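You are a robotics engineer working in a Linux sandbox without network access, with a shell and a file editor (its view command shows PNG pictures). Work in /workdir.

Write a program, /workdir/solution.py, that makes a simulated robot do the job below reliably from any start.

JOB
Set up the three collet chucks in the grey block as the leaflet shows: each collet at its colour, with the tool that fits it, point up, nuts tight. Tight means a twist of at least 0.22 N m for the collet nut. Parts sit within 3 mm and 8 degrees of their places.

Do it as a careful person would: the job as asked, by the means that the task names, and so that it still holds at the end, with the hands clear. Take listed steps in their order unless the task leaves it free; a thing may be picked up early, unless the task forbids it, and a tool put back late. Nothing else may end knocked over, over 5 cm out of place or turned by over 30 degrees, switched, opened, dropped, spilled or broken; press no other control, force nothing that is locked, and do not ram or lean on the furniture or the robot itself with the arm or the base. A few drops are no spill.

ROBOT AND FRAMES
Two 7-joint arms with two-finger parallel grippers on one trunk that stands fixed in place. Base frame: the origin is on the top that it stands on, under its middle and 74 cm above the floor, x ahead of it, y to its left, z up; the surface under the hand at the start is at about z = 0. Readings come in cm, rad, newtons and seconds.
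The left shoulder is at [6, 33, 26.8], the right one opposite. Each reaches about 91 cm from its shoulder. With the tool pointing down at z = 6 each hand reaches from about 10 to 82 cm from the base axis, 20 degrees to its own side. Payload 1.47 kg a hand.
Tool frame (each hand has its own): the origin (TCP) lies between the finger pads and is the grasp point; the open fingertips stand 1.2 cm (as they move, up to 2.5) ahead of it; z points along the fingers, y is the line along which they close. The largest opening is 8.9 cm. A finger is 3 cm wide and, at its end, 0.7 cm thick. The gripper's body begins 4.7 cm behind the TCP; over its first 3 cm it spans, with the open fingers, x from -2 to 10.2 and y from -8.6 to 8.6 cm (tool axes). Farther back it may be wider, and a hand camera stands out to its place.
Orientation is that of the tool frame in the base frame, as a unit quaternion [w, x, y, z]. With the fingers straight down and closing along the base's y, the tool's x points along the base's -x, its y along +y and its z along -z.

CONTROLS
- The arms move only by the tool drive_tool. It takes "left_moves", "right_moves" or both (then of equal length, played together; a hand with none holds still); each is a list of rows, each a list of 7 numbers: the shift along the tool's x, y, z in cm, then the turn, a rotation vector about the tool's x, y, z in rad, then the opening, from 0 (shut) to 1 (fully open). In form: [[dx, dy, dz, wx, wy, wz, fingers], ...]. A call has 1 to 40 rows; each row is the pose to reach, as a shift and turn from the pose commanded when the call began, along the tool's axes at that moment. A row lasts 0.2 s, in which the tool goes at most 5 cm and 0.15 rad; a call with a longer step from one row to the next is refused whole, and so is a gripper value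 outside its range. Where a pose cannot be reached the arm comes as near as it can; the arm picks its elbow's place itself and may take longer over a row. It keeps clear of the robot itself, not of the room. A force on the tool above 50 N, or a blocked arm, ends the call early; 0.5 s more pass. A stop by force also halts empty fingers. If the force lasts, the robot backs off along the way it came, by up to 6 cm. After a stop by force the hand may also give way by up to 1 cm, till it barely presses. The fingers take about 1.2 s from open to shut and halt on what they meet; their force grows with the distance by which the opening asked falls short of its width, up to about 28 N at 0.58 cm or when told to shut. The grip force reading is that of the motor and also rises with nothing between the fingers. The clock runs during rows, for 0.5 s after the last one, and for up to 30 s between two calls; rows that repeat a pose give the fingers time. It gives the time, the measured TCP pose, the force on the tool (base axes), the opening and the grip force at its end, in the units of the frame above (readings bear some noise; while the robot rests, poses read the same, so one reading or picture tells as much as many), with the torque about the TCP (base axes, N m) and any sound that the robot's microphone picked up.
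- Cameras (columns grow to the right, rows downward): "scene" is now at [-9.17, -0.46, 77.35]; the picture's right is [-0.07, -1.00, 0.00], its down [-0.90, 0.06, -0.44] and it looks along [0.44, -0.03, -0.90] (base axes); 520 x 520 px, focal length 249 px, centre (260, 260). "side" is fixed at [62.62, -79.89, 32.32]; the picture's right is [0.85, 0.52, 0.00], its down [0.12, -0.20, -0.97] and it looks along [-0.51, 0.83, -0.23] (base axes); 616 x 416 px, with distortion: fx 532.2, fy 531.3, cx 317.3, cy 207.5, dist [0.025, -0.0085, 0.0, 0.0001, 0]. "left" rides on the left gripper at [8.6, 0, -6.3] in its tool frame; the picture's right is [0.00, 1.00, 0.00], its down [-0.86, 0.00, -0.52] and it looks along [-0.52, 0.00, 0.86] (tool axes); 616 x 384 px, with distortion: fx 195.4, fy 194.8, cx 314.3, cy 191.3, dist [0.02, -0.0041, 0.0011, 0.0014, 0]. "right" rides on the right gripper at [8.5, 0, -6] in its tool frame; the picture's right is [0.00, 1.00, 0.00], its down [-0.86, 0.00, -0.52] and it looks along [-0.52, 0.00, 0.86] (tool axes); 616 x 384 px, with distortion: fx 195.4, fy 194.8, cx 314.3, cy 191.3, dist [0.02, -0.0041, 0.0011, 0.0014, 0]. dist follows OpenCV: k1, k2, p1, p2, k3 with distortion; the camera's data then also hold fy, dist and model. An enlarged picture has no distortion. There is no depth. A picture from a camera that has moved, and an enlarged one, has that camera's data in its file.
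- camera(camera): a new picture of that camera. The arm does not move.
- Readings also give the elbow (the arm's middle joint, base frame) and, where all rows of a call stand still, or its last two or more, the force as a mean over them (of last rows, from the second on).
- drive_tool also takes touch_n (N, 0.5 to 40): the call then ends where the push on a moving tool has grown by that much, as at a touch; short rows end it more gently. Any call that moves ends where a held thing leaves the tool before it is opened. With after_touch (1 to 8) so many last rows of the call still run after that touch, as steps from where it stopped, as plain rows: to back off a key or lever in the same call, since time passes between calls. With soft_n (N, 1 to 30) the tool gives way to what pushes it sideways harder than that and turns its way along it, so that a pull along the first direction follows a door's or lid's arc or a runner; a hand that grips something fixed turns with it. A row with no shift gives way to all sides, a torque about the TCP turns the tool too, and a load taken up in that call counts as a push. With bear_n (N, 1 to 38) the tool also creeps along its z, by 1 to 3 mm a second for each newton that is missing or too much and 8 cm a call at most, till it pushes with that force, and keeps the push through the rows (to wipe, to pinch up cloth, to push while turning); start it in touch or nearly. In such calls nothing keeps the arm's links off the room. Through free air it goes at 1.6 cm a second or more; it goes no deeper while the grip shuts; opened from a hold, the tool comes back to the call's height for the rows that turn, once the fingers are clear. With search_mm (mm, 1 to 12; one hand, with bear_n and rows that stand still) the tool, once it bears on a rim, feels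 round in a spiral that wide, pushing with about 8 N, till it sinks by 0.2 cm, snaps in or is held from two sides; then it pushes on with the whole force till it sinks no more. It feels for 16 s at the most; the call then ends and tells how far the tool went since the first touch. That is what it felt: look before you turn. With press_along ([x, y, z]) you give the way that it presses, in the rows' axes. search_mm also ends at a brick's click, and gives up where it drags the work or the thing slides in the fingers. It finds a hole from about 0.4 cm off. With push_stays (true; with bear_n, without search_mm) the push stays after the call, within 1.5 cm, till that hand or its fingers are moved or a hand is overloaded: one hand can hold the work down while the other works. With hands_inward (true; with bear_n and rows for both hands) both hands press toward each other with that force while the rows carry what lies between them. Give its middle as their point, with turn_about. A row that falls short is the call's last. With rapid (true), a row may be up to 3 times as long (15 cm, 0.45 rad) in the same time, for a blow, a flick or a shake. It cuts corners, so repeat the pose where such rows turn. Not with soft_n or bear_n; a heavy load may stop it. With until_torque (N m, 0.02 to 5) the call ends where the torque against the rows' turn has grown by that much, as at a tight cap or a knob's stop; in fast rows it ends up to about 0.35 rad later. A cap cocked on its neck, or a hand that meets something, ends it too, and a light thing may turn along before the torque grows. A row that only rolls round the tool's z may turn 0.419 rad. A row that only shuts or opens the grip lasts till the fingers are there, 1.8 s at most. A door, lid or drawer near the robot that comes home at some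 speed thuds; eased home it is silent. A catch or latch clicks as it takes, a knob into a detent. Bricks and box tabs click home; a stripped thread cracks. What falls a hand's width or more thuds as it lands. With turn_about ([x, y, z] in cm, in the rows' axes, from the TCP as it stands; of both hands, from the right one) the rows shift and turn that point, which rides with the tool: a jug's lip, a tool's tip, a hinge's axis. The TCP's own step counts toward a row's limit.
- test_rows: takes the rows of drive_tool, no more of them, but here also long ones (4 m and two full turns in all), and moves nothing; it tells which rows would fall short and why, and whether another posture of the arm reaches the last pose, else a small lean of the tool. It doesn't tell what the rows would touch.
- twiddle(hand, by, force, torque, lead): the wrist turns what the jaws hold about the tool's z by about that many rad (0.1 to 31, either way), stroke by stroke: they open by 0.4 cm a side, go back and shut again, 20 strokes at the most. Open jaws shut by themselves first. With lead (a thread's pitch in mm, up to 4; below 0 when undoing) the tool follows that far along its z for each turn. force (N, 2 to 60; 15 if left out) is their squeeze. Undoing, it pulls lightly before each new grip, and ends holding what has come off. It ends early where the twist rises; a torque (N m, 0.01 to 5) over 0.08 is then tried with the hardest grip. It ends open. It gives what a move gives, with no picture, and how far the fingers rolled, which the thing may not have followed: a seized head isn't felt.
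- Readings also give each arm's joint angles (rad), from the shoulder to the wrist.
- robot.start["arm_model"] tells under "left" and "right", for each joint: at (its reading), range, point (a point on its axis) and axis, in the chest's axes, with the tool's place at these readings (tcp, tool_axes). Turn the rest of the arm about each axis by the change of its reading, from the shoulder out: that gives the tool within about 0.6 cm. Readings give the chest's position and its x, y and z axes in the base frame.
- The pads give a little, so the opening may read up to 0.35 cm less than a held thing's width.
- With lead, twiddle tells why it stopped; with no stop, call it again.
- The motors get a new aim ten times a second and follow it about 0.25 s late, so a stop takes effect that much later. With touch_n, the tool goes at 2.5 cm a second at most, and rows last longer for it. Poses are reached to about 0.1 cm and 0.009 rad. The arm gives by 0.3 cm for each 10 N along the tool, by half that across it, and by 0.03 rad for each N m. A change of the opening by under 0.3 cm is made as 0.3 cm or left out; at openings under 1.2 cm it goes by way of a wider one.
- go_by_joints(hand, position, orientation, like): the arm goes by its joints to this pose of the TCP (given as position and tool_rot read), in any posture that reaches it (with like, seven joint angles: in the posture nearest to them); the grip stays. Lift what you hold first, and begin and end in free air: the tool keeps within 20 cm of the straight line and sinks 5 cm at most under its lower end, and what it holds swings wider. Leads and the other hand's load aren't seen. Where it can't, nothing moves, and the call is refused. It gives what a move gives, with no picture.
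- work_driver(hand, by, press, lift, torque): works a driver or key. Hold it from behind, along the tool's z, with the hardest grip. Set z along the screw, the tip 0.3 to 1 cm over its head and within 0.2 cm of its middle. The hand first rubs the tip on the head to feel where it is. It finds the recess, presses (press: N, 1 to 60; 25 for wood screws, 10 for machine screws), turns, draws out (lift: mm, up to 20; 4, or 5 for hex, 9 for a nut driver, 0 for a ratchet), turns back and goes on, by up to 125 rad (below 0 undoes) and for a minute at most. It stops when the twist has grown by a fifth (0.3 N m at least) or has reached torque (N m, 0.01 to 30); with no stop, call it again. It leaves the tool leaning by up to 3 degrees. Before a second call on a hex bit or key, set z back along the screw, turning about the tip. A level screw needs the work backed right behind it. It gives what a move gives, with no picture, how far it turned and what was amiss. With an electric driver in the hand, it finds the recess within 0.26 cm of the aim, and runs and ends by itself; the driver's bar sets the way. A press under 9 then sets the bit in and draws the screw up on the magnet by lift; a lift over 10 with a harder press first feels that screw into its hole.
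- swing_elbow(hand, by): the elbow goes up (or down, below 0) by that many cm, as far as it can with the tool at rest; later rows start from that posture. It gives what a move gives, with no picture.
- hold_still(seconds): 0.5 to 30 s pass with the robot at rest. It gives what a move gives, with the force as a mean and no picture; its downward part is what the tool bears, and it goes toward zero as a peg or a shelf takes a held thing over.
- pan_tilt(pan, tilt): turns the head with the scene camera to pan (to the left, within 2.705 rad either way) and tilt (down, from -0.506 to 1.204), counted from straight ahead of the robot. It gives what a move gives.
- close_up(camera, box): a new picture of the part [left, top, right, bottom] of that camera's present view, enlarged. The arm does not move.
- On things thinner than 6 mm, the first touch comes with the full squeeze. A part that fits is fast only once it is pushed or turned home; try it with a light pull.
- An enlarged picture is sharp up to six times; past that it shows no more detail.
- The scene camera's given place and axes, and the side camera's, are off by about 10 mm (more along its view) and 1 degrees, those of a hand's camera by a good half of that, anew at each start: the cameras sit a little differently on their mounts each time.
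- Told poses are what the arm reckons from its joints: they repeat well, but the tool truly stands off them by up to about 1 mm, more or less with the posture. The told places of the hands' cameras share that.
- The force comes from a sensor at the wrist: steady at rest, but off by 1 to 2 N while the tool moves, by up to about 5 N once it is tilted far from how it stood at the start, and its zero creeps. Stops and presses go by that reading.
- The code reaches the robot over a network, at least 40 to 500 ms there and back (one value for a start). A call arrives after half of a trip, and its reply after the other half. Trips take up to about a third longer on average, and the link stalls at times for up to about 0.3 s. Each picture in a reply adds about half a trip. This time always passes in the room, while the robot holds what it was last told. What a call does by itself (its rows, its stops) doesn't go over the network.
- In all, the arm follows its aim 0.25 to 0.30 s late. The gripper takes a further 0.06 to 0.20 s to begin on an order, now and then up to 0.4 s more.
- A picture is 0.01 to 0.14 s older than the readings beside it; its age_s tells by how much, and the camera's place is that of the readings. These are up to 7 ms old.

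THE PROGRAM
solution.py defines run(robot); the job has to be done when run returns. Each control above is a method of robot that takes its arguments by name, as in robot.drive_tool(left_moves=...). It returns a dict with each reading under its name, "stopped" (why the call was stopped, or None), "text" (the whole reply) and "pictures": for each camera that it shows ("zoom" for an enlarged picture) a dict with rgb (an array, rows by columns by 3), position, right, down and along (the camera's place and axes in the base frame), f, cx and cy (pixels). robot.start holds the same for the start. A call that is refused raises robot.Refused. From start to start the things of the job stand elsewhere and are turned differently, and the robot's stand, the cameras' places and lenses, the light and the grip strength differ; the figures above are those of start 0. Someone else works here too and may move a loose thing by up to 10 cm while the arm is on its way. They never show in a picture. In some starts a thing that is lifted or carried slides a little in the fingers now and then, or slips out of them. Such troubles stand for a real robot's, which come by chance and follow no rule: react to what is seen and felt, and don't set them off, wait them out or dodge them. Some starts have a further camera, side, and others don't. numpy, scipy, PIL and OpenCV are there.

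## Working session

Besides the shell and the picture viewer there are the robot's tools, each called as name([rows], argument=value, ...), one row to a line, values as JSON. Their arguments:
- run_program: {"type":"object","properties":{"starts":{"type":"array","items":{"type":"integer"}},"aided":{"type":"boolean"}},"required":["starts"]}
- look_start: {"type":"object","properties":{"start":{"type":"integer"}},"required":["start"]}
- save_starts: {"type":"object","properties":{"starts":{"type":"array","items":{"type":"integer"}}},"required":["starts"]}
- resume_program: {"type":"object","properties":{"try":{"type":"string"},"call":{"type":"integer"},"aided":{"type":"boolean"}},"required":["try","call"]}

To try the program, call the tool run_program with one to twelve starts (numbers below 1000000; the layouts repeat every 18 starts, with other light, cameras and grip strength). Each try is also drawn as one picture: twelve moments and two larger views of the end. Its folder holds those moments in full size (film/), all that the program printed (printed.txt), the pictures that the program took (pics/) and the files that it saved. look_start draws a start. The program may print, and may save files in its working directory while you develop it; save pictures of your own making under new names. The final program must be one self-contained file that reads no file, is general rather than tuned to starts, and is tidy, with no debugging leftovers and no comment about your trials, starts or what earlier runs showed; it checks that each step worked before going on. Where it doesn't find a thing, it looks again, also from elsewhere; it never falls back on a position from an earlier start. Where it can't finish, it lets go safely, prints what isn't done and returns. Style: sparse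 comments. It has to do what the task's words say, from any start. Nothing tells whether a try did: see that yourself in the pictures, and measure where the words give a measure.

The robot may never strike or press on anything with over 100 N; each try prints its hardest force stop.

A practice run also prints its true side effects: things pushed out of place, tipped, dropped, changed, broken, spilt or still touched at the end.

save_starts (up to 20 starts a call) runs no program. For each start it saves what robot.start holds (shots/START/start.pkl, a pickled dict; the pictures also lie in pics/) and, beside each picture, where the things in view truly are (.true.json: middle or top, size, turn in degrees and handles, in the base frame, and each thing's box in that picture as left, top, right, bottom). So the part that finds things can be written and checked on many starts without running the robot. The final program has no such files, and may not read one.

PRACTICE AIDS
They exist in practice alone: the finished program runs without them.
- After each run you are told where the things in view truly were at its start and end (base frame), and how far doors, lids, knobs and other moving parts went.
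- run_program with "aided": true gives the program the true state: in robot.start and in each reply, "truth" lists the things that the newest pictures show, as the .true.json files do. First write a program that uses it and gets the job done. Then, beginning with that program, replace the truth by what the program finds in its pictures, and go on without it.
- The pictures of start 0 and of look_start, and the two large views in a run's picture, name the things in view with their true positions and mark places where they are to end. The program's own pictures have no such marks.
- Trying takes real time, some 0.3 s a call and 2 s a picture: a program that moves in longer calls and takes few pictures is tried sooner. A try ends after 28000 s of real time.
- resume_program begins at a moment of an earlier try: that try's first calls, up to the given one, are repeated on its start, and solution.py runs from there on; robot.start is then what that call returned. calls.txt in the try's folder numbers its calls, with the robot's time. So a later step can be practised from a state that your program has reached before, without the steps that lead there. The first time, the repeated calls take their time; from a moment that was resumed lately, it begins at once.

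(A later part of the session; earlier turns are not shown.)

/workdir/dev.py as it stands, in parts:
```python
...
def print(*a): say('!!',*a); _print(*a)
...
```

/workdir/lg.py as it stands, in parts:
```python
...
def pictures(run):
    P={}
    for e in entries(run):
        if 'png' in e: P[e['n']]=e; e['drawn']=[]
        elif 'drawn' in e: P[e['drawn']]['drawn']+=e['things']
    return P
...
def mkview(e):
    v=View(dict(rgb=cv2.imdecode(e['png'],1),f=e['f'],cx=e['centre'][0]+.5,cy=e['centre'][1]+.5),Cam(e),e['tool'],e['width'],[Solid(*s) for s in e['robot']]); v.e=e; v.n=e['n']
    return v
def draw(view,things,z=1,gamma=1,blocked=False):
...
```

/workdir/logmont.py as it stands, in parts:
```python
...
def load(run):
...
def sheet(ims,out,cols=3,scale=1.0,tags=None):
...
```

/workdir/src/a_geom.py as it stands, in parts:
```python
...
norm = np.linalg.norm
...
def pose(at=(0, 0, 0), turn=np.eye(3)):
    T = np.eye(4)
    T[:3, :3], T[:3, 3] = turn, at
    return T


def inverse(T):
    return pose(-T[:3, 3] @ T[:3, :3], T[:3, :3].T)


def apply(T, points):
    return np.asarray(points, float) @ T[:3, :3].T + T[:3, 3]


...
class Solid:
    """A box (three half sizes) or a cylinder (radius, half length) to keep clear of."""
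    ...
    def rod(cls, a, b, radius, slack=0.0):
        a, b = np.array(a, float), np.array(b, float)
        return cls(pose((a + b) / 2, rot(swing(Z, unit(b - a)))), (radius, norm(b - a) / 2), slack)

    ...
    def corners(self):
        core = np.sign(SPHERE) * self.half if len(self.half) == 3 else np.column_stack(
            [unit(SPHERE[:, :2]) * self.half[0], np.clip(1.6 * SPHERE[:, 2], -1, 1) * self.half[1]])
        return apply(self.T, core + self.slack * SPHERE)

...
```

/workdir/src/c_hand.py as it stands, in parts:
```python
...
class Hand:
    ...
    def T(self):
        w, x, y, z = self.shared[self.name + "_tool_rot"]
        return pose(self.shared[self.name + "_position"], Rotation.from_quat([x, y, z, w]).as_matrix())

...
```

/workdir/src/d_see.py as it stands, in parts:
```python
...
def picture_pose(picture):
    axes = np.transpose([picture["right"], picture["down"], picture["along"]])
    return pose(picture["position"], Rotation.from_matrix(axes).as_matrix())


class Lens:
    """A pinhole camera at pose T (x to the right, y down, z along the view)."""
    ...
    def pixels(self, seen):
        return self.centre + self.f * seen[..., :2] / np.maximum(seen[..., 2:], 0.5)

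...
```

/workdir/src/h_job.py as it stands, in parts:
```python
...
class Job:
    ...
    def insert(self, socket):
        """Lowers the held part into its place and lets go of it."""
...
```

```bash
cd /workdir; cat src/h_job.py
```

```text
# ---------------------------------------------------------------- planning looks and grips

AIRSPACE = 10.0  # hands travel above this, since loose things may have been moved
PLAY = 1.6  # how much wider than a part the fingers open
GRID = np.stack(np.meshgrid(np.arange(0, 65, 4), np.arange(-68, 69, 4), [0], indexing="ij"), -1)[:, :, 0].astype(float)

# seat and entry: heights of the part's foot when it is home and when it begins to go in; low: where the fingers end
Part = namedtuple("Part", "shape seat entry low width")
NUT_TIGHT = 9.57


class Socket:
    """One place in the grey block, with the parts that go there in their order."""

    def __init__(self, k):
        self.name, self.y = ("red", "blue", "yellow")[k], SOCKETS[k]
        self.parts = [Part(CHUCK, 0.62, BLOCK_TOP, 6.9, 3.05), Part(COLLETS[k], 7.85, 10.22, 2.2, 1.95),
                      Part(TOOLS[k], 6.6, 11.25, 5.5, 2 * TOOLS[k].radius), Part(NUT, 10.06, 15.4, 0.5, 3.7)]
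        self.filled, self.tight, self.stack = 0, False, None

    part = property(lambda self: self.parts[self.filled])

    def shape(self):
        """What shows of the parts that are in."""
        chuck, collet, tool, nut = self.parts
        shown = [(part.shape, part.seat, part.entry) for part in self.parts[:self.filled]]
        if self.filled == 4:
            foot = NUT_TIGHT if self.tight else nut.seat
            shown = [shown[0], (NUT, foot, 0), (tool.shape, tool.seat, foot + NUT.length)]
        return Shape("stack", DARK, [(material, corners + foot * Z, normal) for shape, foot, level in shown
                                     for material, corners, normal in shape.above(level - foot)])


def look_routes(hand, point, distance, radius, solids, slant):
    """Poses from which the hand's camera sees the point, best at that slant (degrees) from the vertical."""
    routes = []
    for yaw, (pitch, off), stretch in itertools.product(
            range(0, 360, 30), ((15, 15), (30, 30), (0, 12), (0, 30), (30, 12), (45, 25), (45, 10), (-15, 30)), (1, 1.25, 1.6)):
        R = facing(rad(yaw), rad(pitch))
        eye = point - stretch * distance * R @ (-np.sin(rad(off)), 0, np.cos(rad(off)))
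        cost = abs(abs(off - pitch) - slant) / 15 + abs(pitch) / 90 + 3 * (stretch - 1)
        routes.append(Route(cost, pose(eye - R @ hand.camera.mount[:3, 3], R), tag=eye))
    spots = point + 0.6 * radius * np.array([0 * X, 0 * X, X, Y, -X, -Y]) + Z
    sights = np.array([np.linspace(route.tag, spots, 14, axis=1)[:, :-2] for route in routes])
    hidden = clearance(sights, 0.8, solids + hand.arm(1) + hand.other.body() + hand.pole) < 0
    return [Route(route.cost + 4 * share, *route.poses, tag=route.tag) for route, share in zip(routes, hidden.mean(1))]


def lowest_point(T, width):
    balls = gripper_balls(width)
    return (place_balls(T, balls)[..., 2] - balls[:, 3]).min(-1)


def lean(T):
    """The angle between the fingers and straight down."""
    return angle_between(T[:3, 2], -Z)


def grip_pose(R, foot, axis, low, width):
    """The tool pose, turned as R, whose fingers hold a part from low (along its axis) on."""
    seen = R.T @ axis
    pitch, side = np.arctan2(abs(seen[0]), -seen[2]), 1 if seen[0] >= 0 else -1
    inset = 1.5 * np.cos(pitch) * (1 - pitch / rad(55)) if pitch < rad(55) else 0
    corner = np.array([-1.5 * side, 0, tip_reach(width)])
    G = pose(foot + axis * low - R @ (corner + inset * np.array([side * np.cos(pitch), 0, np.sin(pitch)])), R)
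    corners = [(x, y, tip_reach(width)) for x in (-1.5, 1.5) for y in (-width / 2 - PLAY, width / 2 + PLAY)]
    return shifted(G, Z * max(0, 0.15 - apply(G, corners)[:, 2].min()))


def grips(thing, part):
    """Tool poses that hold the thing, with their costs."""
    foot, axis, low = thing.T[:3, 3], thing.axis, part.low
    lying, inverted = abs(axis[2]) < 0.7, axis[2] < -0.7
    if inverted:
        foot, axis, low = foot + axis * thing.shape.length, -axis, 0.6
    elif lying and thing.shape in COLLETS:
        low = 1.0
    found = []
    frame = rot(Z * bearing(axis)) @ rot(Y * angle_between(Z, axis)) if lying else np.eye(3)
    for yaw, pitch in itertools.product(range(0, 360, 15), (0, 15, -15, 30, -30, 40, -40, 50, -50, 60, -60)):
        G = grip_pose(frame @ facing(rad(yaw), rad(pitch)), foot, axis, low, part.width)
        if lean(G) < rad(62) and abs(G[2, 1]) < (0.3 if thing.shape is CHUCK else 0.05):
            tilts = np.degrees([lean(G), np.pi / 2 - lean(G) if inverted else rad(pitch)])
            found.append((np.abs(tilts).sum() / 90 + (tilts ** 2).sum() / 5000 + 3 * abs(G[2, 1]), G))
    return found


def descent(cost, G, width, rise=AIRSPACE + 1, tag=None):
    """The route that comes straight down from the airspace to G."""
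    return Route(cost, shifted(G, Z * max(rise, AIRSPACE + 1.4 - lowest_point(G, width))), G, tag=tag)


# ---------------------------------------------------------------- the job

class Lost(Trouble):
    """The part is no longer between the fingers."""


class Job:
    def __init__(self, robot):
        shared = dict(robot.start)
        left, right = self.hands = [Hand(robot, name, shared) for name in ("left", "right")]
        left.other, right.other = right, left
        self.world, self.sockets = World(), [Socket(k) for k in range(3)]
        self.hand, self.parked = right, []
        self.held, self.grip = None, None
        self.eyes, self.last_seen = [], {}

    def do(self):
        self.search(lambda: not any(self.world.missing(shape) for shape in self.world.due), np.array([28, -12, 0]), 45, 9)
        if not self.world.every(BLOCK):
            raise Trouble("the grey block was not found")
        for stage, socket in itertools.product(range(4), self.sockets):
            if socket.filled == stage:
                self.fill(socket)
            if stage == 3 and not socket.tight:
                self.tighten(socket)

    def undone(self):
        return [f"{part.shape.name} at {socket.name}" for socket in self.sockets for part in socket.parts[socket.filled:]
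                ] + [f"tightening at {socket.name}" for socket in self.sockets if not socket.tight]

    # -- getting about

    def obstacles(self, *left_out):
        unseen = [Solid(pose((68, 0, 13)), (22, 90, 14))] if self.world.missing(LEAFLET) else []
        return self.world.solids(self.held, *left_out) + unseen

    def airspace(self):
        return self.obstacles() + [Solid(pose((35, 0, 0)), (45, 90, AIRSPACE))]

    def hands_for(self, *points):
        """The hands that reach the first point, the best for all the points first."""
        def radii(hand):
            return norm((np.array(points) - hand.chain.base)[:, :2], axis=1)

        def cost(hand):
            return (np.maximum(0, 20 - radii(hand)) + np.maximum(0, radii(hand) - 52)).sum() + 4 * (hand is not self.hand)

        return sorted([hand for hand in self.hands if radii(hand)[0] < 76], key=cost)

    def park(self, hand):
        side = np.sign(hand.chain.base[1])
        routes = [Route(0.05 * (x - 8), pose((x, side * 68, 32), facing(rad(yaw)))) for x in (8, 20) for yaw in (0, 180, 90, -90)]
        if hand not in self.parked and hand.go(routes, self.airspace()):
            self.parked.append(hand)

    def use(self, hand):
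        self.park(hand.other)
        self.hand, self.parked = hand, [h for h in self.parked if h is not hand]

    def feel(self, *goals, step=0.45, touch=4.0):
        """Moves the hand until it touches something. Tells whether it got all the way."""
        self.hand.move(*goals, step=step, turn=0.05, touch_n=touch)
        self.check_hold()
        return self.hand.arrived

    def rise(self, by=0.0):
        """Takes the hand straight up into the airspace."""
        hand = self.hand
        bottom = min([lowest_point(hand.aim, hand.width), *(apply(hand.aim, hand.load[:, :3])[:, 2] - hand.load[:, 3])])
        by = max(by, AIRSPACE + 1 - bottom)
        if by > 0.1:
            hand.move(shifted(hand.aim, Z * min(by, 1.5)), step=0.5) if by > 1.5 and self.held else None
            hand.move(shifted(hand.aim, Z * (by - 1.5 * (by > 1.5 and self.held is not None))), step=1.5)
        self.check_hold()

    # -- looking

    def look(self, point, distance, radius, slant=0):
        for hand in self.hands_for(point):
            self.use(hand)
            routes = [Route(route.cost + 1.5 * sum(norm(route.tag - eye) < 0.3 * distance for eye in self.eyes), *route.poses)
                      for route in look_routes(hand, point, distance, radius, self.world.solids(), slant)]
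            if hand.go(routes, self.airspace(), width=OPENING):
                if not hand.camera.calibrated:
                    hand.camera.calibrate(point)
                if hand.opening < 1:
                    hand.set_gap(OPENING)
                view = hand.camera.take(around(point, radius))
                self.eyes.append(view.T[:3, 3])
                return view
        return None

    def search(self, done, near, spread, looks):
        """Looks over the table, most closely round near, until done() holds."""
        self.eyes = []
        unseen = np.exp(-0.5 * (norm((GRID - near)[..., :2], axis=-1) / spread) ** 2) + 0.01
        for k in range(looks):
            if done():
                break
            heaps = cv2.GaussianBlur(unseen, (0, 0), 3, borderType=cv2.BORDER_CONSTANT)
            point = GRID[np.unravel_index(heaps.argmax(), heaps.shape)]
            view = self.look(point, 42 if spread > 20 else 36, 22 if spread > 20 else 17, 20 * (k % 3 == 2 and k > 2))
            unseen *= np.where(norm(GRID - point, axis=-1) < 14, 0.6, 1)
            if view:
                self.world.observe(view)
                clear = cv2.erode(1 - view.blocked.astype(np.uint8), np.ones((25, 25)))
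                uv = view.project(GRID + 2 * Z)
                aside = norm((GRID - view.T[:3, 3])[..., :2], axis=-1)
                plain = view.inside(uv, 20) & (lookup(clear, uv) > 0) & (aside < 36)
                unseen *= np.where(plain, np.where(aside < 6, 0.3, 0.06), 1)
        return done()

    def seat_pose(self, socket, z):
        base = socket.stack.T if socket.stack else self.world.every(BLOCK)[0].T @ pose((0, socket.y, 0))
        return shifted(base, Z * z)

    def locate(self, socket, view):
        """Fits what the socket's next part goes into."""
        target = socket.stack or self.world.every(BLOCK)[0]
        spread = (0.3, 0.3, 0, 0, 0, 0.02, 0)
        T, support = fit_pose(view, target.shape, [target.T], self.seat_pose(socket, 0), spread, 0.45, self.world.masks(view, target))
        if support > 0.45:
            target.T, target.error = T, 0.1

    # -- holding

    def check_hold(self):
        if self.held:
            self.held.T = self.hand.T @ self.grip
            if self.hand.width < 0.6 * 2 * self.held.shape.radius * (0.66 if self.held.shape is CHUCK else 1):
                raise Lost(f"the {self.held.shape.name} slipped out of the fingers")

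    def set_grip(self, grip):
        self.grip, self.held.T = grip, self.hand.T @ grip
        self.hand.load = self.held.shape.balls()
        self.hand.load[:, :3] = apply(grip, self.hand.load[:, :3])

    def measure_grip(self, view):
        """Finds how the held part sits between the fingers."""
        hand, thing = self.hand, self.held
        near_half = Shape("fingers", DARK, [(m, np.maximum(c, (0, -99, -99)), n) for m, c, n in fingers_shape(hand.width).pieces], [None])
        hidden = cv2.dilate(near_half.paint(view.linkage().astype(np.uint8), view, hand.T, 1), np.ones((7, 7))) > 0
        masks = self.world.backdrop(view, thing), hidden
        pivot = hand.T @ pose((0, 0, tip_reach(hand.width) - 1))
        starts = [turned(shifted(hand.T @ self.grip, -Z * slide), pivot[:3, 1] * tilt, pivot[:3, 3])
                  for tilt in (0, 0.2, -0.2) for slide in (0, 0.4, 0.9, -0.5)]
        spread = 0.3, 0.05, 0.3, 0.01, 0.05, 0.01, 0.05 * (thing.shape is CHUCK)
        T, support = fit_pose(view, thing.shape, starts, pivot, spread, 0.3, masks, enough=0.6)
        if support > 0.4:
            self.set_grip(inverse(hand.T) @ T)
        return support

    def let_go(self, width):
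        self.held.T, self.held.holder = self.hand.T @ self.grip, None
        self.held, self.hand.load = None, np.zeros((0, 4))
        self.hand.set_gap(width + PLAY)

    def pick(self, socket):
        """Takes up the socket's next part."""
        part, world = socket.part, self.world
        shape, seat = part.shape, self.seat_pose(socket, part.seat)[:3, 3]
        if not world.every(shape) and not self.search(lambda: world.every(shape), self.last_seen.get(shape, seat), 14, 12):
            raise Trouble(f"the {shape.name} was not found")
        thing = min(world.every(shape), key=lambda t: norm(t.middle - seat) / 10 + 3 * t.upright * (shape is CHUCK) * (t.holder is None))
        self.last_seen[shape] = thing.middle
        gap = part.width + PLAY
        for hand in self.hands_for(thing.middle, seat):
            self.use(hand)
            hand.set_gap(gap)
            route = hand.go(self.grip_routes(thing, socket), self.airspace(), self.obstacles(thing))
            if route:
                break
        else:
            raise Trouble(f"the {shape.name} is out of reach")

        planned = thing.T
        if not isinstance(thing.holder, Socket):
            world.observe(hand.camera.take(around(thing.middle, 10)))
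            thing = world.nearest(shape, thing.middle)
        G = self.regripped(route.poses[-1], planned, thing)
        top = apply(thing.T, shape.corners)[:, 2].max()
        above = max(0, top + 2 - lowest_point(G, gap))
        if not self.feel(shifted(G, Z * (route.poses[0][2, 3] - G[2, 3])), shifted(G, Z * above)):
            raise Trouble(f"something is in the way to the {shape.name}")
        planned, view = thing.T, hand.camera.take(around(thing.middle, shape.span + 1))
        if world.refine(thing, [view], 0.35) < 0.4:
            world.things.remove(thing)
            raise Trouble(f"the {shape.name} is not where it was")
        G = self.regripped(G, planned, thing)
        if not self.feel(shifted(G, Z * above), G, step=0.35, touch=3):
            raise Trouble(f"the fingers met something at the {shape.name}")

        hand.set_gap(0)
        if not -0.4 < hand.width - part.width < 0.25:
            hand.set_gap(gap + 1)
            thing.error = 2
            raise Trouble(f"the fingers did not close on the {shape.name}")
        grip = inverse(hand.T) @ thing.T
        grip[1, 3] = 0
        self.held, thing.holder = thing, hand
        self.set_grip(turned(grip, swing(grip[:3, 2], unit(grip[:3, 2] * (1, 0, 1))), grip[:3, 3]))
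        world.in_rack = [tool for tool in world.in_rack if tool is not shape]
        self.rise()

    def grip_routes(self, thing, socket):
        gap = socket.part.width + PLAY
        routes = self.hand.screen([descent(cost, G, gap) for cost, G in grips(thing, socket.part)], self.obstacles(thing), gap)
        onward = [Route(r.cost, *r.poses, tag=route) for route in routes if thing.shape is CHUCK
                  for r in self.seat_routes(socket, inverse(route.poses[-1]) @ thing.T)]
        fits = self.hand.screen(onward, self.obstacles(socket.stack, thing), gap)
        return [Route(route.cost + min([r.cost for r in fits if r.tag is route], default=2), *route.poses) for route in routes]

    def regripped(self, G, planned, thing):
        """The grip G, planned for the thing at another pose, moved along with it."""
        if thing:
            middle = apply(planned, thing.shape.middle)
            turn = swing(planned[:3, 2], thing.axis)
            G = shifted(turned(G, turn, middle), thing.middle - middle)
            gap, others = self.hand.width, self.obstacles(thing)
            if norm(thing.middle - middle) < 1.5 and norm(turn) < 0.25 and self.hand.hand_gap(G, others, gap) > -0.1:
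                return G
        raise Trouble("a part has been moved")

    # -- putting in

    def seat_routes(self, socket, grip, any_spin=False):
        part = socket.part
        seat = self.seat_pose(socket, part.seat)
        spins = range(0, 360, 180 if part.shape is CHUCK and not any_spin else 15)
        rise = max(part.entry + 3.5, AIRSPACE + 1.3) - part.seat
        return [descent(0, seat @ pose(turn=rot(Z * rad(spin))) @ inverse(grip), part.width, rise, tag=rad(spin)) for spin in spins]

    def insert(self, socket):
        """Lowers the held part into its place and lets go of it."""
        hand, part = self.hand, socket.part
        for _ in range(5):
            near, room = self.obstacles(socket.stack), part.width + PLAY
            route = hand.go(self.seat_routes(socket, self.grip), self.airspace(), near, room)
            keyed = route is not None and part.shape is CHUCK
            route = route or hand.go(self.seat_routes(socket, self.grip, any_spin=True), self.airspace(), near, room)
            self.check_hold()
            if not route:
                raise Trouble(f"the {part.shape.name} cannot be brought to the {socket.name} place as it is held")
            mouth = self.seat_pose(socket, part.entry)[:3, 3]
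            view = hand.camera.take(np.vstack([apply(self.held.T, part.shape.corners), around(mouth, 1.5),
                                               around(mouth * (1, 1, 0) + 7 * Z, 3.5)]))
            self.measure_grip(view)
            self.locate(socket, view)
            G = self.seat_pose(socket, part.seat) @ pose(turn=rot(Z * route.tag)) @ inverse(self.grip)
            off = inverse(route.poses[-1]) @ G
            if norm(off[:3, 3]) < 1 and norm(rotvec(off[:3, :3])) < 0.1 and self.lower(socket, G, keyed):
                return self.let_go(part.width)
            self.rise(max(0, part.entry + 3 - self.held.T[2, 3]))
        raise Trouble(f"the {part.shape.name} does not go in at {socket.name}")

    def lower(self, socket, G, keyed):
        """Feels the held part down to its seat at G. Tells whether it is far enough in to be let go."""
        hand, part = self.hand, socket.part

        def short():
            return self.held.T[2, 3] - part.seat

        hand.move(shifted(G, Z * (hand.aim[2, 3] - G[2, 3])), step=0.5, turn=0.05)
        self.feel(shifted(G, -Z * 0.6), step=0.3)
        for angle in (3, -3, 6, -6, 10, -10, 0) if keyed else ():
            if not 0.45 < short() < 1.4:
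                break
            lifted = shifted(hand.aim, Z * 1.0)
            again = turned(G, Z * rad(angle), self.seat_pose(socket, 0)[:3, 3])
            hand.move(lifted, shifted(again, Z * (lifted[2, 3] - G[2, 3])), step=0.5, turn=0.05)
            self.feel(shifted(again, -Z * 0.6), step=0.25)
        return short() < (1.5 if part.shape in (CHUCK, NUT) else part.entry - part.seat - 0.9)

    def inspect(self, socket, view=None):
        """Looks at the socket's next part from where the hand is. Gives its pose if it stands there."""
        part = socket.part
        shape, seat = part.shape, self.seat_pose(socket, part.seat)
        view = self.hand.camera.take(np.vstack([around(seat[:3, 3] * (1, 1, 0) + z * Z, 3.2) for z in (6.5, part.seat + shape.length)]))
        self.locate(socket, view)
        seat = self.seat_pose(socket, part.seat)
        level = {CHUCK: 4.8, NUT: -1}.get(shape, shape.length - 1.2)
        top = Shape(shape.name, shape.key, shape.above(level))
        starts = [shifted(seat, Z * z) for z in ((0, 0.83) if shape is CHUCK else (0, 0.5, 1, 1.5, 2))]
        if shape is CHUCK:
            starts += [starts[1] @ pose(turn=rot(Z * rad(spin))) for spin in range(20, 180, 20)]
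        masks = self.world.masks(view, self.world.nearest(shape, seat[:3, 3]))
        T, support = fit_pose(view, top, starts, seat, (0.04, 0.04, 0.3, 0, 0, 0, 0.1 * (shape is CHUCK)), 0.25, masks, enough=0.8)
        return T if support > 0.5 else None

    def fill(self, socket):
        """Gets the socket's next part seated."""
        part, world = socket.part, self.world
        for _ in range(8):
            try:
                self.pick(socket)
                thing = self.held
                self.insert(socket)
                thing.holder = socket
                self.rise(part.shape.length - part.low + 3 if part.shape is not NUT else 8)
                T = self.inspect(socket)
                if T is None:
                    world.things.remove(thing)
                    self.last_seen[part.shape] = thing.middle
                    raise Trouble(f"the {part.shape.name} did not stay in its place")
                thing.T = T
                if T[2, 3] > part.seat + 0.25:
                    raise Trouble(f"the {part.shape.name} stands too high")
                world.things = [t for t in world.things if t not in (thing, socket.stack)]
                world.due[part.shape] -= 1
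                seat = self.seat_pose(socket, 0)
                socket.filled += 1
                socket.stack = Thing(socket.shape(), seat, holder=socket)
                world.things.append(socket.stack)
                return
            except Trouble as trouble:
                print(f"{socket.name}: {trouble}")
                self.recover(socket)
        raise Trouble(f"the {part.shape.name} could not be set in at {socket.name}")

    def recover(self, socket):
        """Gets the hand empty and into the airspace."""
        try:
            self.rise()
            if self.held:
                self.set_down(socket)
        except Lost:
            thing = self.held
            self.let_go(self.hand.width + 3)
            self.world.things.remove(thing)
            self.last_seen[thing.shape] = thing.middle
        self.rise()

    def set_down(self, socket):
        """Stands the held part on a free spot that both hands reach, or else lays it there."""
        hand, thing = self.hand, self.held
        spots = GRID.reshape(-1, 3)
        radii = np.array([norm(spots - h.chain.base, axis=1) for h in self.hands])
        room = clearance(spots[:, None] + Z, 0, self.obstacles() + hand.pole)
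        cost = (np.maximum(0, 9 - room) + np.maximum(0, 25 - radii).sum(0) / 3 + np.maximum(0, radii - 52).sum(0) / 6
                + norm(spots - self.seat_pose(socket, 0)[:3, 3], axis=1) / 30)
        routes = [descent(cost[k] + extra, T, hand.width + PLAY)
                  for k in np.argsort(cost)[:4] for extra, stance in ((0, np.eye(3)), (2, rot(Y * np.pi / 2)))
                  for yaw in range(0, 360, 30) for spin in range(0, 360, 30 if extra else 360)
                  for T in [thing.shape.settled(pose(spots[k], rot(Z * rad(yaw)) @ stance @ rot(Z * rad(spin)))) @ inverse(self.grip)]
                  if lean(T) < rad(65) and abs(T[2, 1]) < 0.3]
        route = hand.go(routes, self.airspace(), self.obstacles(), hand.width + PLAY)
        self.check_hold()
        self.feel(shifted(route.poses[-1], -Z * 0.8) if route else shifted(hand.aim, -Z * hand.aim[2, 3]), step=0.35, touch=3)
        self.let_go(hand.width)
        thing.error = 1

    def tighten(self, socket):
        """Runs the nut down and twists it tight."""
        nut = socket.parts[3]
        for _ in range(4):
            seat = self.seat_pose(socket, nut.seat)[:3, 3]
            routes = [descent(0, grip_pose(facing(rad(yaw)), seat, Z, nut.low, nut.width), nut.width, 7.5) for yaw in range(0, 360, 15)]
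            for hand in self.hands_for(seat):
                self.use(hand)
                hand.set_gap(nut.width + PLAY)
                route = hand.go(routes, self.airspace(), self.obstacles(socket.stack))
                if route:
                    break
            else:
                raise Trouble(f"the nut at {socket.name} is out of reach")
            self.locate(socket, hand.camera.take(np.vstack([around(seat + z * Z, 3) for z in (-3.5, 3)])))
            G = shifted(route.poses[-1], self.seat_pose(socket, nut.seat)[:3, 3] - seat)
            if self.feel(shifted(G, route.poses[0][:3, 3] - route.poses[1][:3, 3]), G):
                for _ in range(3):
                    reply = hand.call("twiddle", hand=hand.name, by=25, force=25, torque=0.35, lead=1.5)
                    hand.aim, hand.opening = hand.T, hand.width / OPENING
                    if reply["stopped"]:
                        break
                socket.tight = "torque asked for" in (reply["stopped"] or "")
            self.rise(7.5)
            if socket.tight:
                socket.stack.shape = socket.shape()
                return
        raise Trouble(f"the nut at {socket.name} could not be tightened")


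def run(robot):
    job = Job(robot)
    try:
        job.do()
    except Trouble as trouble:
        print(f"Stopped: {trouble}.")
    for hand in job.hands:
        job.park(hand)
    print("Not done: " + ", ".join(job.undone()) + "." if job.undone() else "All three chucks are set up.")
```

```bash
cd /workdir; cat lg.py; cat /tmp/p.py; ls runs | tail -30; cat lst.py
```

```text
# offline access to dev logs:  python3 lg.py RUN "[pictures]" cols scale
import glob,sys,time,pickle,io,re
_src=''.join(open(f).read() for f in sorted(glob.glob('/workdir/src/*.py')))
exec(compile(_src,'/workdir/solution.py','exec'))
from logmont import sheet
np.set_printoptions(precision=2,suppress=True,linewidth=170)
SHAPES={s.name:s for s in [BLOCK,LEAFLET,CARRIER,RACK,CHUCK,NUT]+COLLETS+TOOLS}
BY={'collet chuck':CHUCK,'collet nut':NUT,'chuck carrier block':CARRIER,'drill block':RACK,'collet chuck leaflet':LEAFLET,**{s.name:s for s in COLLETS+TOOLS}}
def rundir(run): return sorted(glob.glob(f'/workdir/runs/{run}*' if '_' not in run else f'/workdir/runs/{run.replace("_","_start")}'))[0]
def entries(run):
    out=[]
    with open(rundir(run)+'/log.pkl','rb') as h:
        while True:
            try: out.append(pickle.load(h))
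            except EOFError: return out
def pictures(run):
    P={}
    for e in entries(run):
        if 'png' in e: P[e['n']]=e; e['drawn']=[]
        elif 'drawn' in e: P[e['drawn']]['drawn']+=e['things']
    return P
class Cam:
    def __init__(s,e): s.tint=e['tint']; s.mount=inverse(e['tool'])@e['T']; s.calibrated=True
def mkview(e):
    v=View(dict(rgb=cv2.imdecode(e['png'],1),f=e['f'],cx=e['centre'][0]+.5,cy=e['centre'][1]+.5),Cam(e),e['tool'],e['width'],[Solid(*s) for s in e['robot']]); v.e=e; v.n=e['n']
    return v
def draw(view,things,z=1,gamma=1,blocked=False):
    im=cv2.resize((255*(view.rgb/255)**gamma).astype('u1'),None,fx=z,fy=z,interpolation=cv2.INTER_CUBIC)
    if blocked and z==1: im[view.blocked]=im[view.blocked]*(1,.8,.8)
    for s,T in things:
        s=SHAPES[s] if isinstance(s,str) else Shape(*s,bulk=[None]) if isinstance(s,tuple) else s; seen=inverse(view.T)@T
        if apply(seen,s.middle)[2]<3: continue
        pts,n,a,b=Edges.sample(view,s,seen,None)
        for u in view.pixels(apply(seen,pts[a!=b]))[::2]:
            if abs(u).max()<5000: cv2.circle(im,tuple(np.round(((u+.5)*z-.5)*16).astype(int).tolist()),8,(0,255,0),-1,cv2.LINE_AA,4)
    return im
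class Stub:
    def __init__(s,n): s.name=n
def unstate(data,H=None):
    H=H or {n:Stub(n) for n in('left','right')}
    class U(pickle.Unpickler):
        def persistent_load(s,p): return H[p[1]] if p[0]=='hand' else SHAPES[p[1]] if p[0]=='shape' else globals()[p[1]]
        def find_class(s,m,n): return globals()[n] if n in globals() and m in('solution','__main__','program') else super().find_class(m,n)
    return U(io.BytesIO(data)).load()
def show(items,cols=3,z=1,gamma=1,blocked=False):
    ims=[];tags=[];cache={}
    for run,n in items:
        P=cache.setdefault(run,None) or pictures(run); cache[run]=P
        if n in P: e=P[n]; ims.append(draw(mkview(e),e['drawn'],z,gamma,blocked)); tags.append(f"{run} p{n} {e['tag']}")
    sheet(ims,'/workdir/v/a.png',cols,1,tags)
if __name__=='__main__':
    a=sys.argv[1:]; items=[]
    while a and ':' in a[0]: r,ns=a.pop(0).split(':'); items+=[(r,n) for n in np.ravel(eval(ns)).tolist()]
    show(items,**eval('dict('+','.join(a)+')'))
import sys; sys.path.insert(0,'/workdir')
from lg import *
ims=[]
for run,n in(('024_3',12),('024_2',12),('024_2',16),('024_6',12),('024_8',12),('024_1',11)):
    s=int(run.split('_')[1]); d=pickle.load(open(f'/workdir/shots/{s}/start.pkl','rb')); print(run,d['head pan, tilt'],d['pictures']['scene']['position'])
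    v=mkview(pictures(run)[n]); v.blocked=v.covered(camera_pole(0)); ims.append(draw(v,[],blocked=True,gamma=.7))
sheet(ims,'/workdir/v/a.png',3)
009_start26
009_start27
010_start0
011_start0
012_start0
013_start0
014_start0
015_start0
016_start0
017_start0
018_start0
019_start0
020_start0
021_start0
022_start0
022_start19
022_start20
022_start21
022_start23
022_start24
023_start0
024_start0
024_start1
024_start2
024_start3
024_start4
024_start5
024_start6
024_start7
024_start8
import json,glob,pickle,sys
for s in range(18):
    d=pickle.load(open(f'shots/{s}/start.pkl','rb'))
    print('== start',s,d['left_position'],d['right_position'],d['head pan, tilt'],d['chest position'],list(d['pictures']), d['arm_model']['left']['point'][0], d['arm_model']['right']['point'][0])
    seen={}
    for f in glob.glob(f'shots/{s}/pics/*.true.json'):
        for t in json.load(open(f))['things']:
            seen[(t['name'],tuple(t['centre']))]=t
    for k in sorted(seen):
        t=seen[k]; print('  ',t['name'],t['centre'],t['size'],t['yaw'],t['tilt'],t['foot_top_z'], {a:b for a,b in t.items() if a not in('name','centre','size','yaw','tilt','foot_top_z','box')} or '')
```

View /workdir/start0/pics/000_side.png

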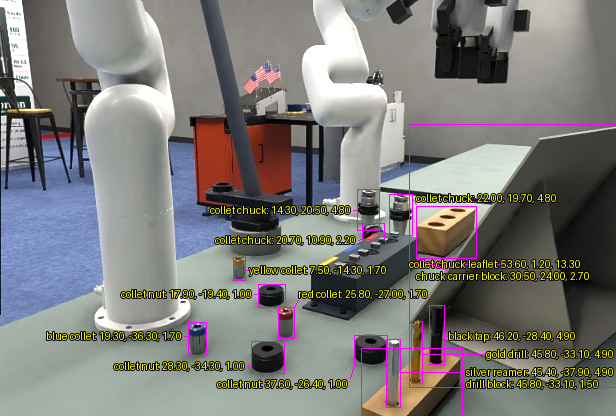

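```bash
cd /workdir; cat > /tmp/p2.py <<'E'
import sys; sys.path.insert(0,'/workdir')
from lg import *
def pole():
    return [Solid.rod((0, 0, 0), (0, 0, 8), 5.2), Solid(pose((-1, 0, 9.5)), (9.5, 2.8, 1.8)),
            Solid.rod((1.0, 0, 10), (-14, 0, 75), 1.8)]
def outline(im,lens,solids):
    back=inverse(lens.T)
    for s in solids:
        seen=apply(back,s.corners()); seen=seen[seen[:,2]>np.maximum(.5,.05*norm(seen,axis=1))]
        if len(seen)>2: cv2.polylines(im,[np.clip(cv2.convexHull(lens.pixels(seen).astype('f4'))[:,0],-2e4,2e4).astype('i4')],True,(0,255,0),1)
    return im
ims=[]
for s in range(18):
    d=pickle.load(open(f'/workdir/shots/{s}/start.pkl','rb'))
    if 'side' in d['pictures'] and len(ims)<3:
        p=d['pictures']['side']; print(s,p['position'],d['head pan, tilt'],d['pictures']['scene']['position'])
        ims.append(outline(np.array(p['rgb']).copy(),Lens(picture_pose(p),p['f'],(p['cx'],p['cy']),(616,416)),pole())[:384])
for run,n in(('024_3',12),('024_2',12),('024_2',16),('024_6',12),('024_8',12),('024_1',11)):
    v=mkview(pictures(run)[n]); print(v.T[:3,3]); ims.append(outline(draw(v,[],gamma=.7),v,pole()))
sheet(ims,'/workdir/v/a.png',3)
E
python3 /tmp/p2.py
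```

```text
0 [ 62.62 -79.89  32.32] [-0.066, 1.117] [-9.17 -0.46 77.35]
1 [ 43.49 -68.25  50.66] [0.201, 1.141] [-9.49  1.32 77.19]
2 [ -19.59 -103.23   35.46] [-0.319, 1.051] [-8.99 -2.33 77.82]
[ 4.02  7.99 41.98]
[ 4.05 16.01 42.05]
[ -2.45 -15.27  39.94]
[ 3.93 15.92 42.08]
[ 4.03 16.   42.01]
[ 10.5  -12.72  39.91]
```

View /workdir/v/a.png

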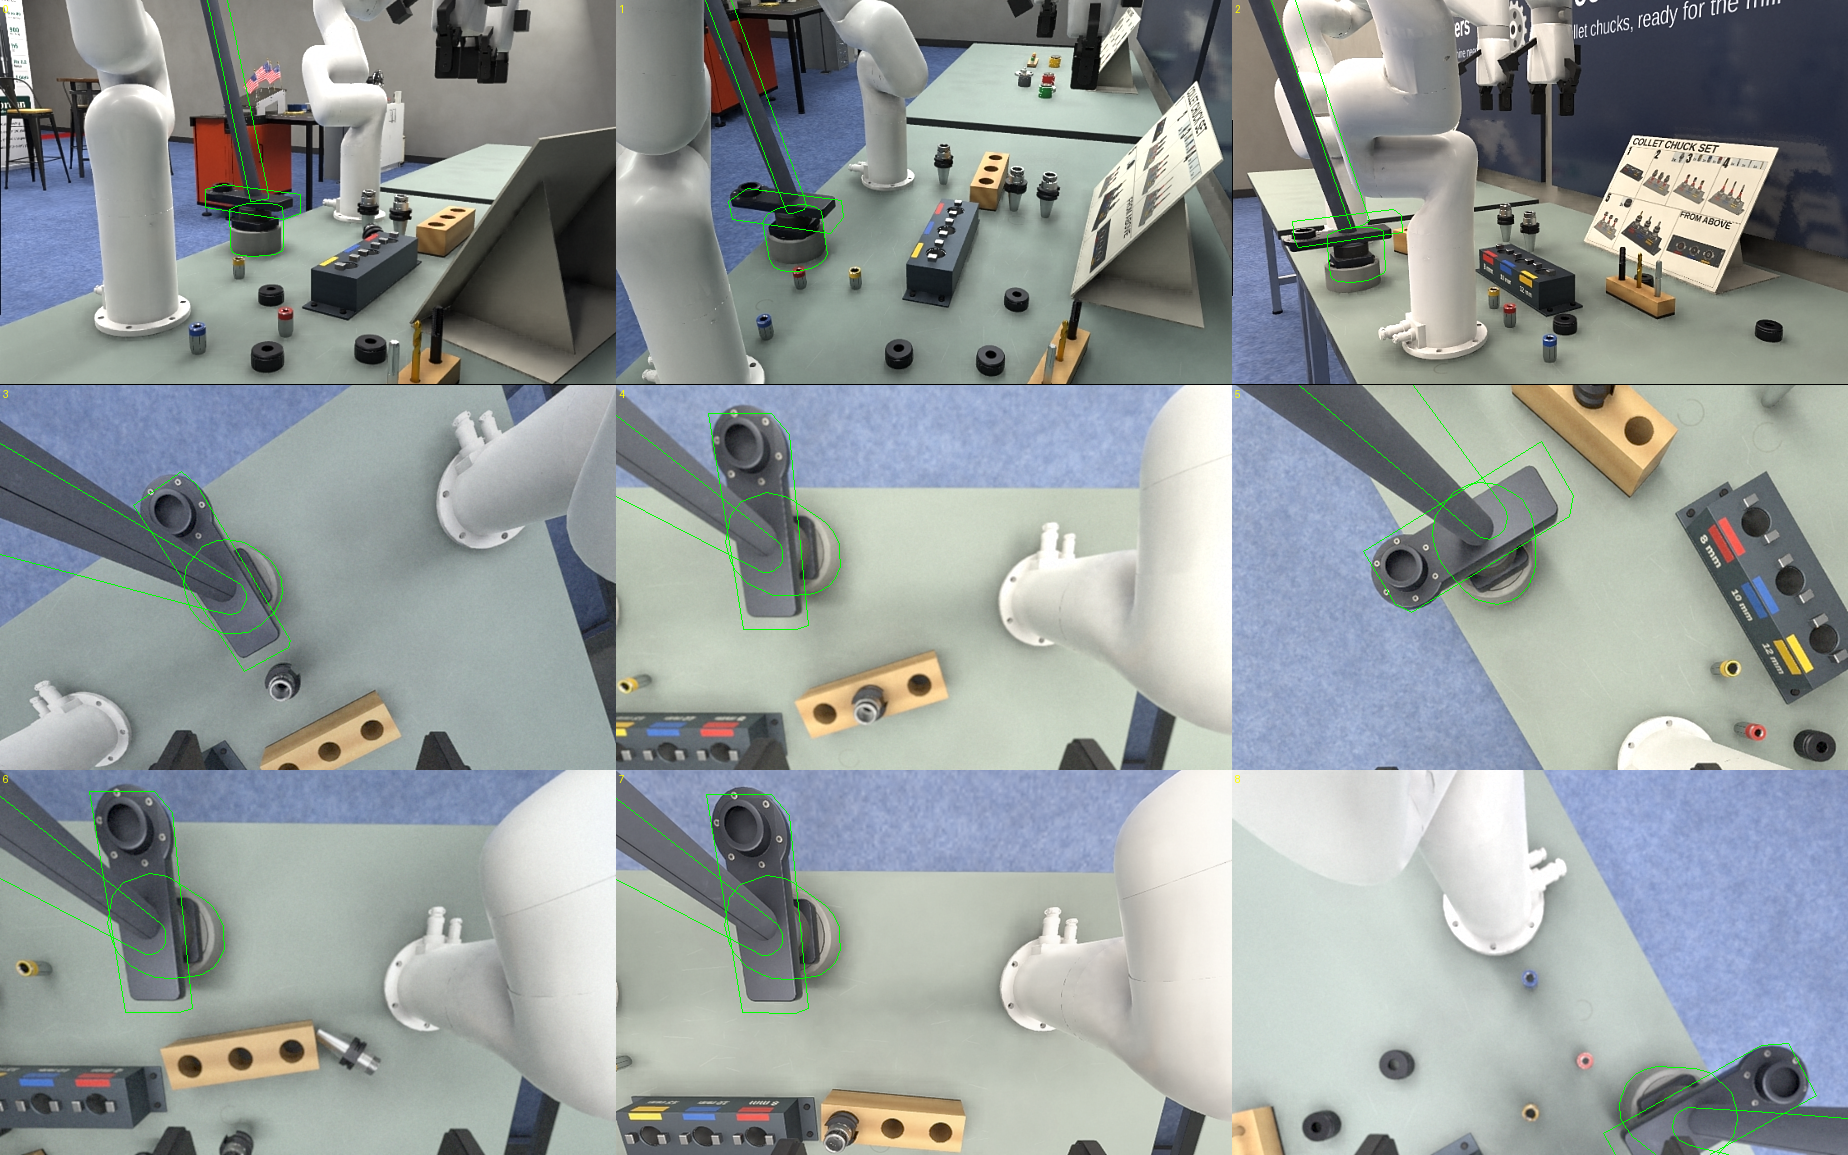

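```bash
cd /workdir; sed -i 's/Solid(pose((-1, 0, 9.5)), (9.5, 2.8, 1.8))/Solid(pose((-1.6, 0, 9.3)), (9.7, 2.9, 1.8))/; s/Solid.rod((1.0, 0, 10), (-14, 0, 75), 1.8)/Solid.rod((0.2, 0, 10), (-19.5, 0, 75), 2.0)/' /tmp/p2.py; python3 /tmp/p2.py >/dev/null; python3 -c "
import cv2; a=cv2.imread('v/a.png'); cv2.imwrite('v/a.png',cv2.resize(a,None,fx=.6,fy=.6,interpolation=cv2.INTER_AREA))"
```

```text
(no output)
```

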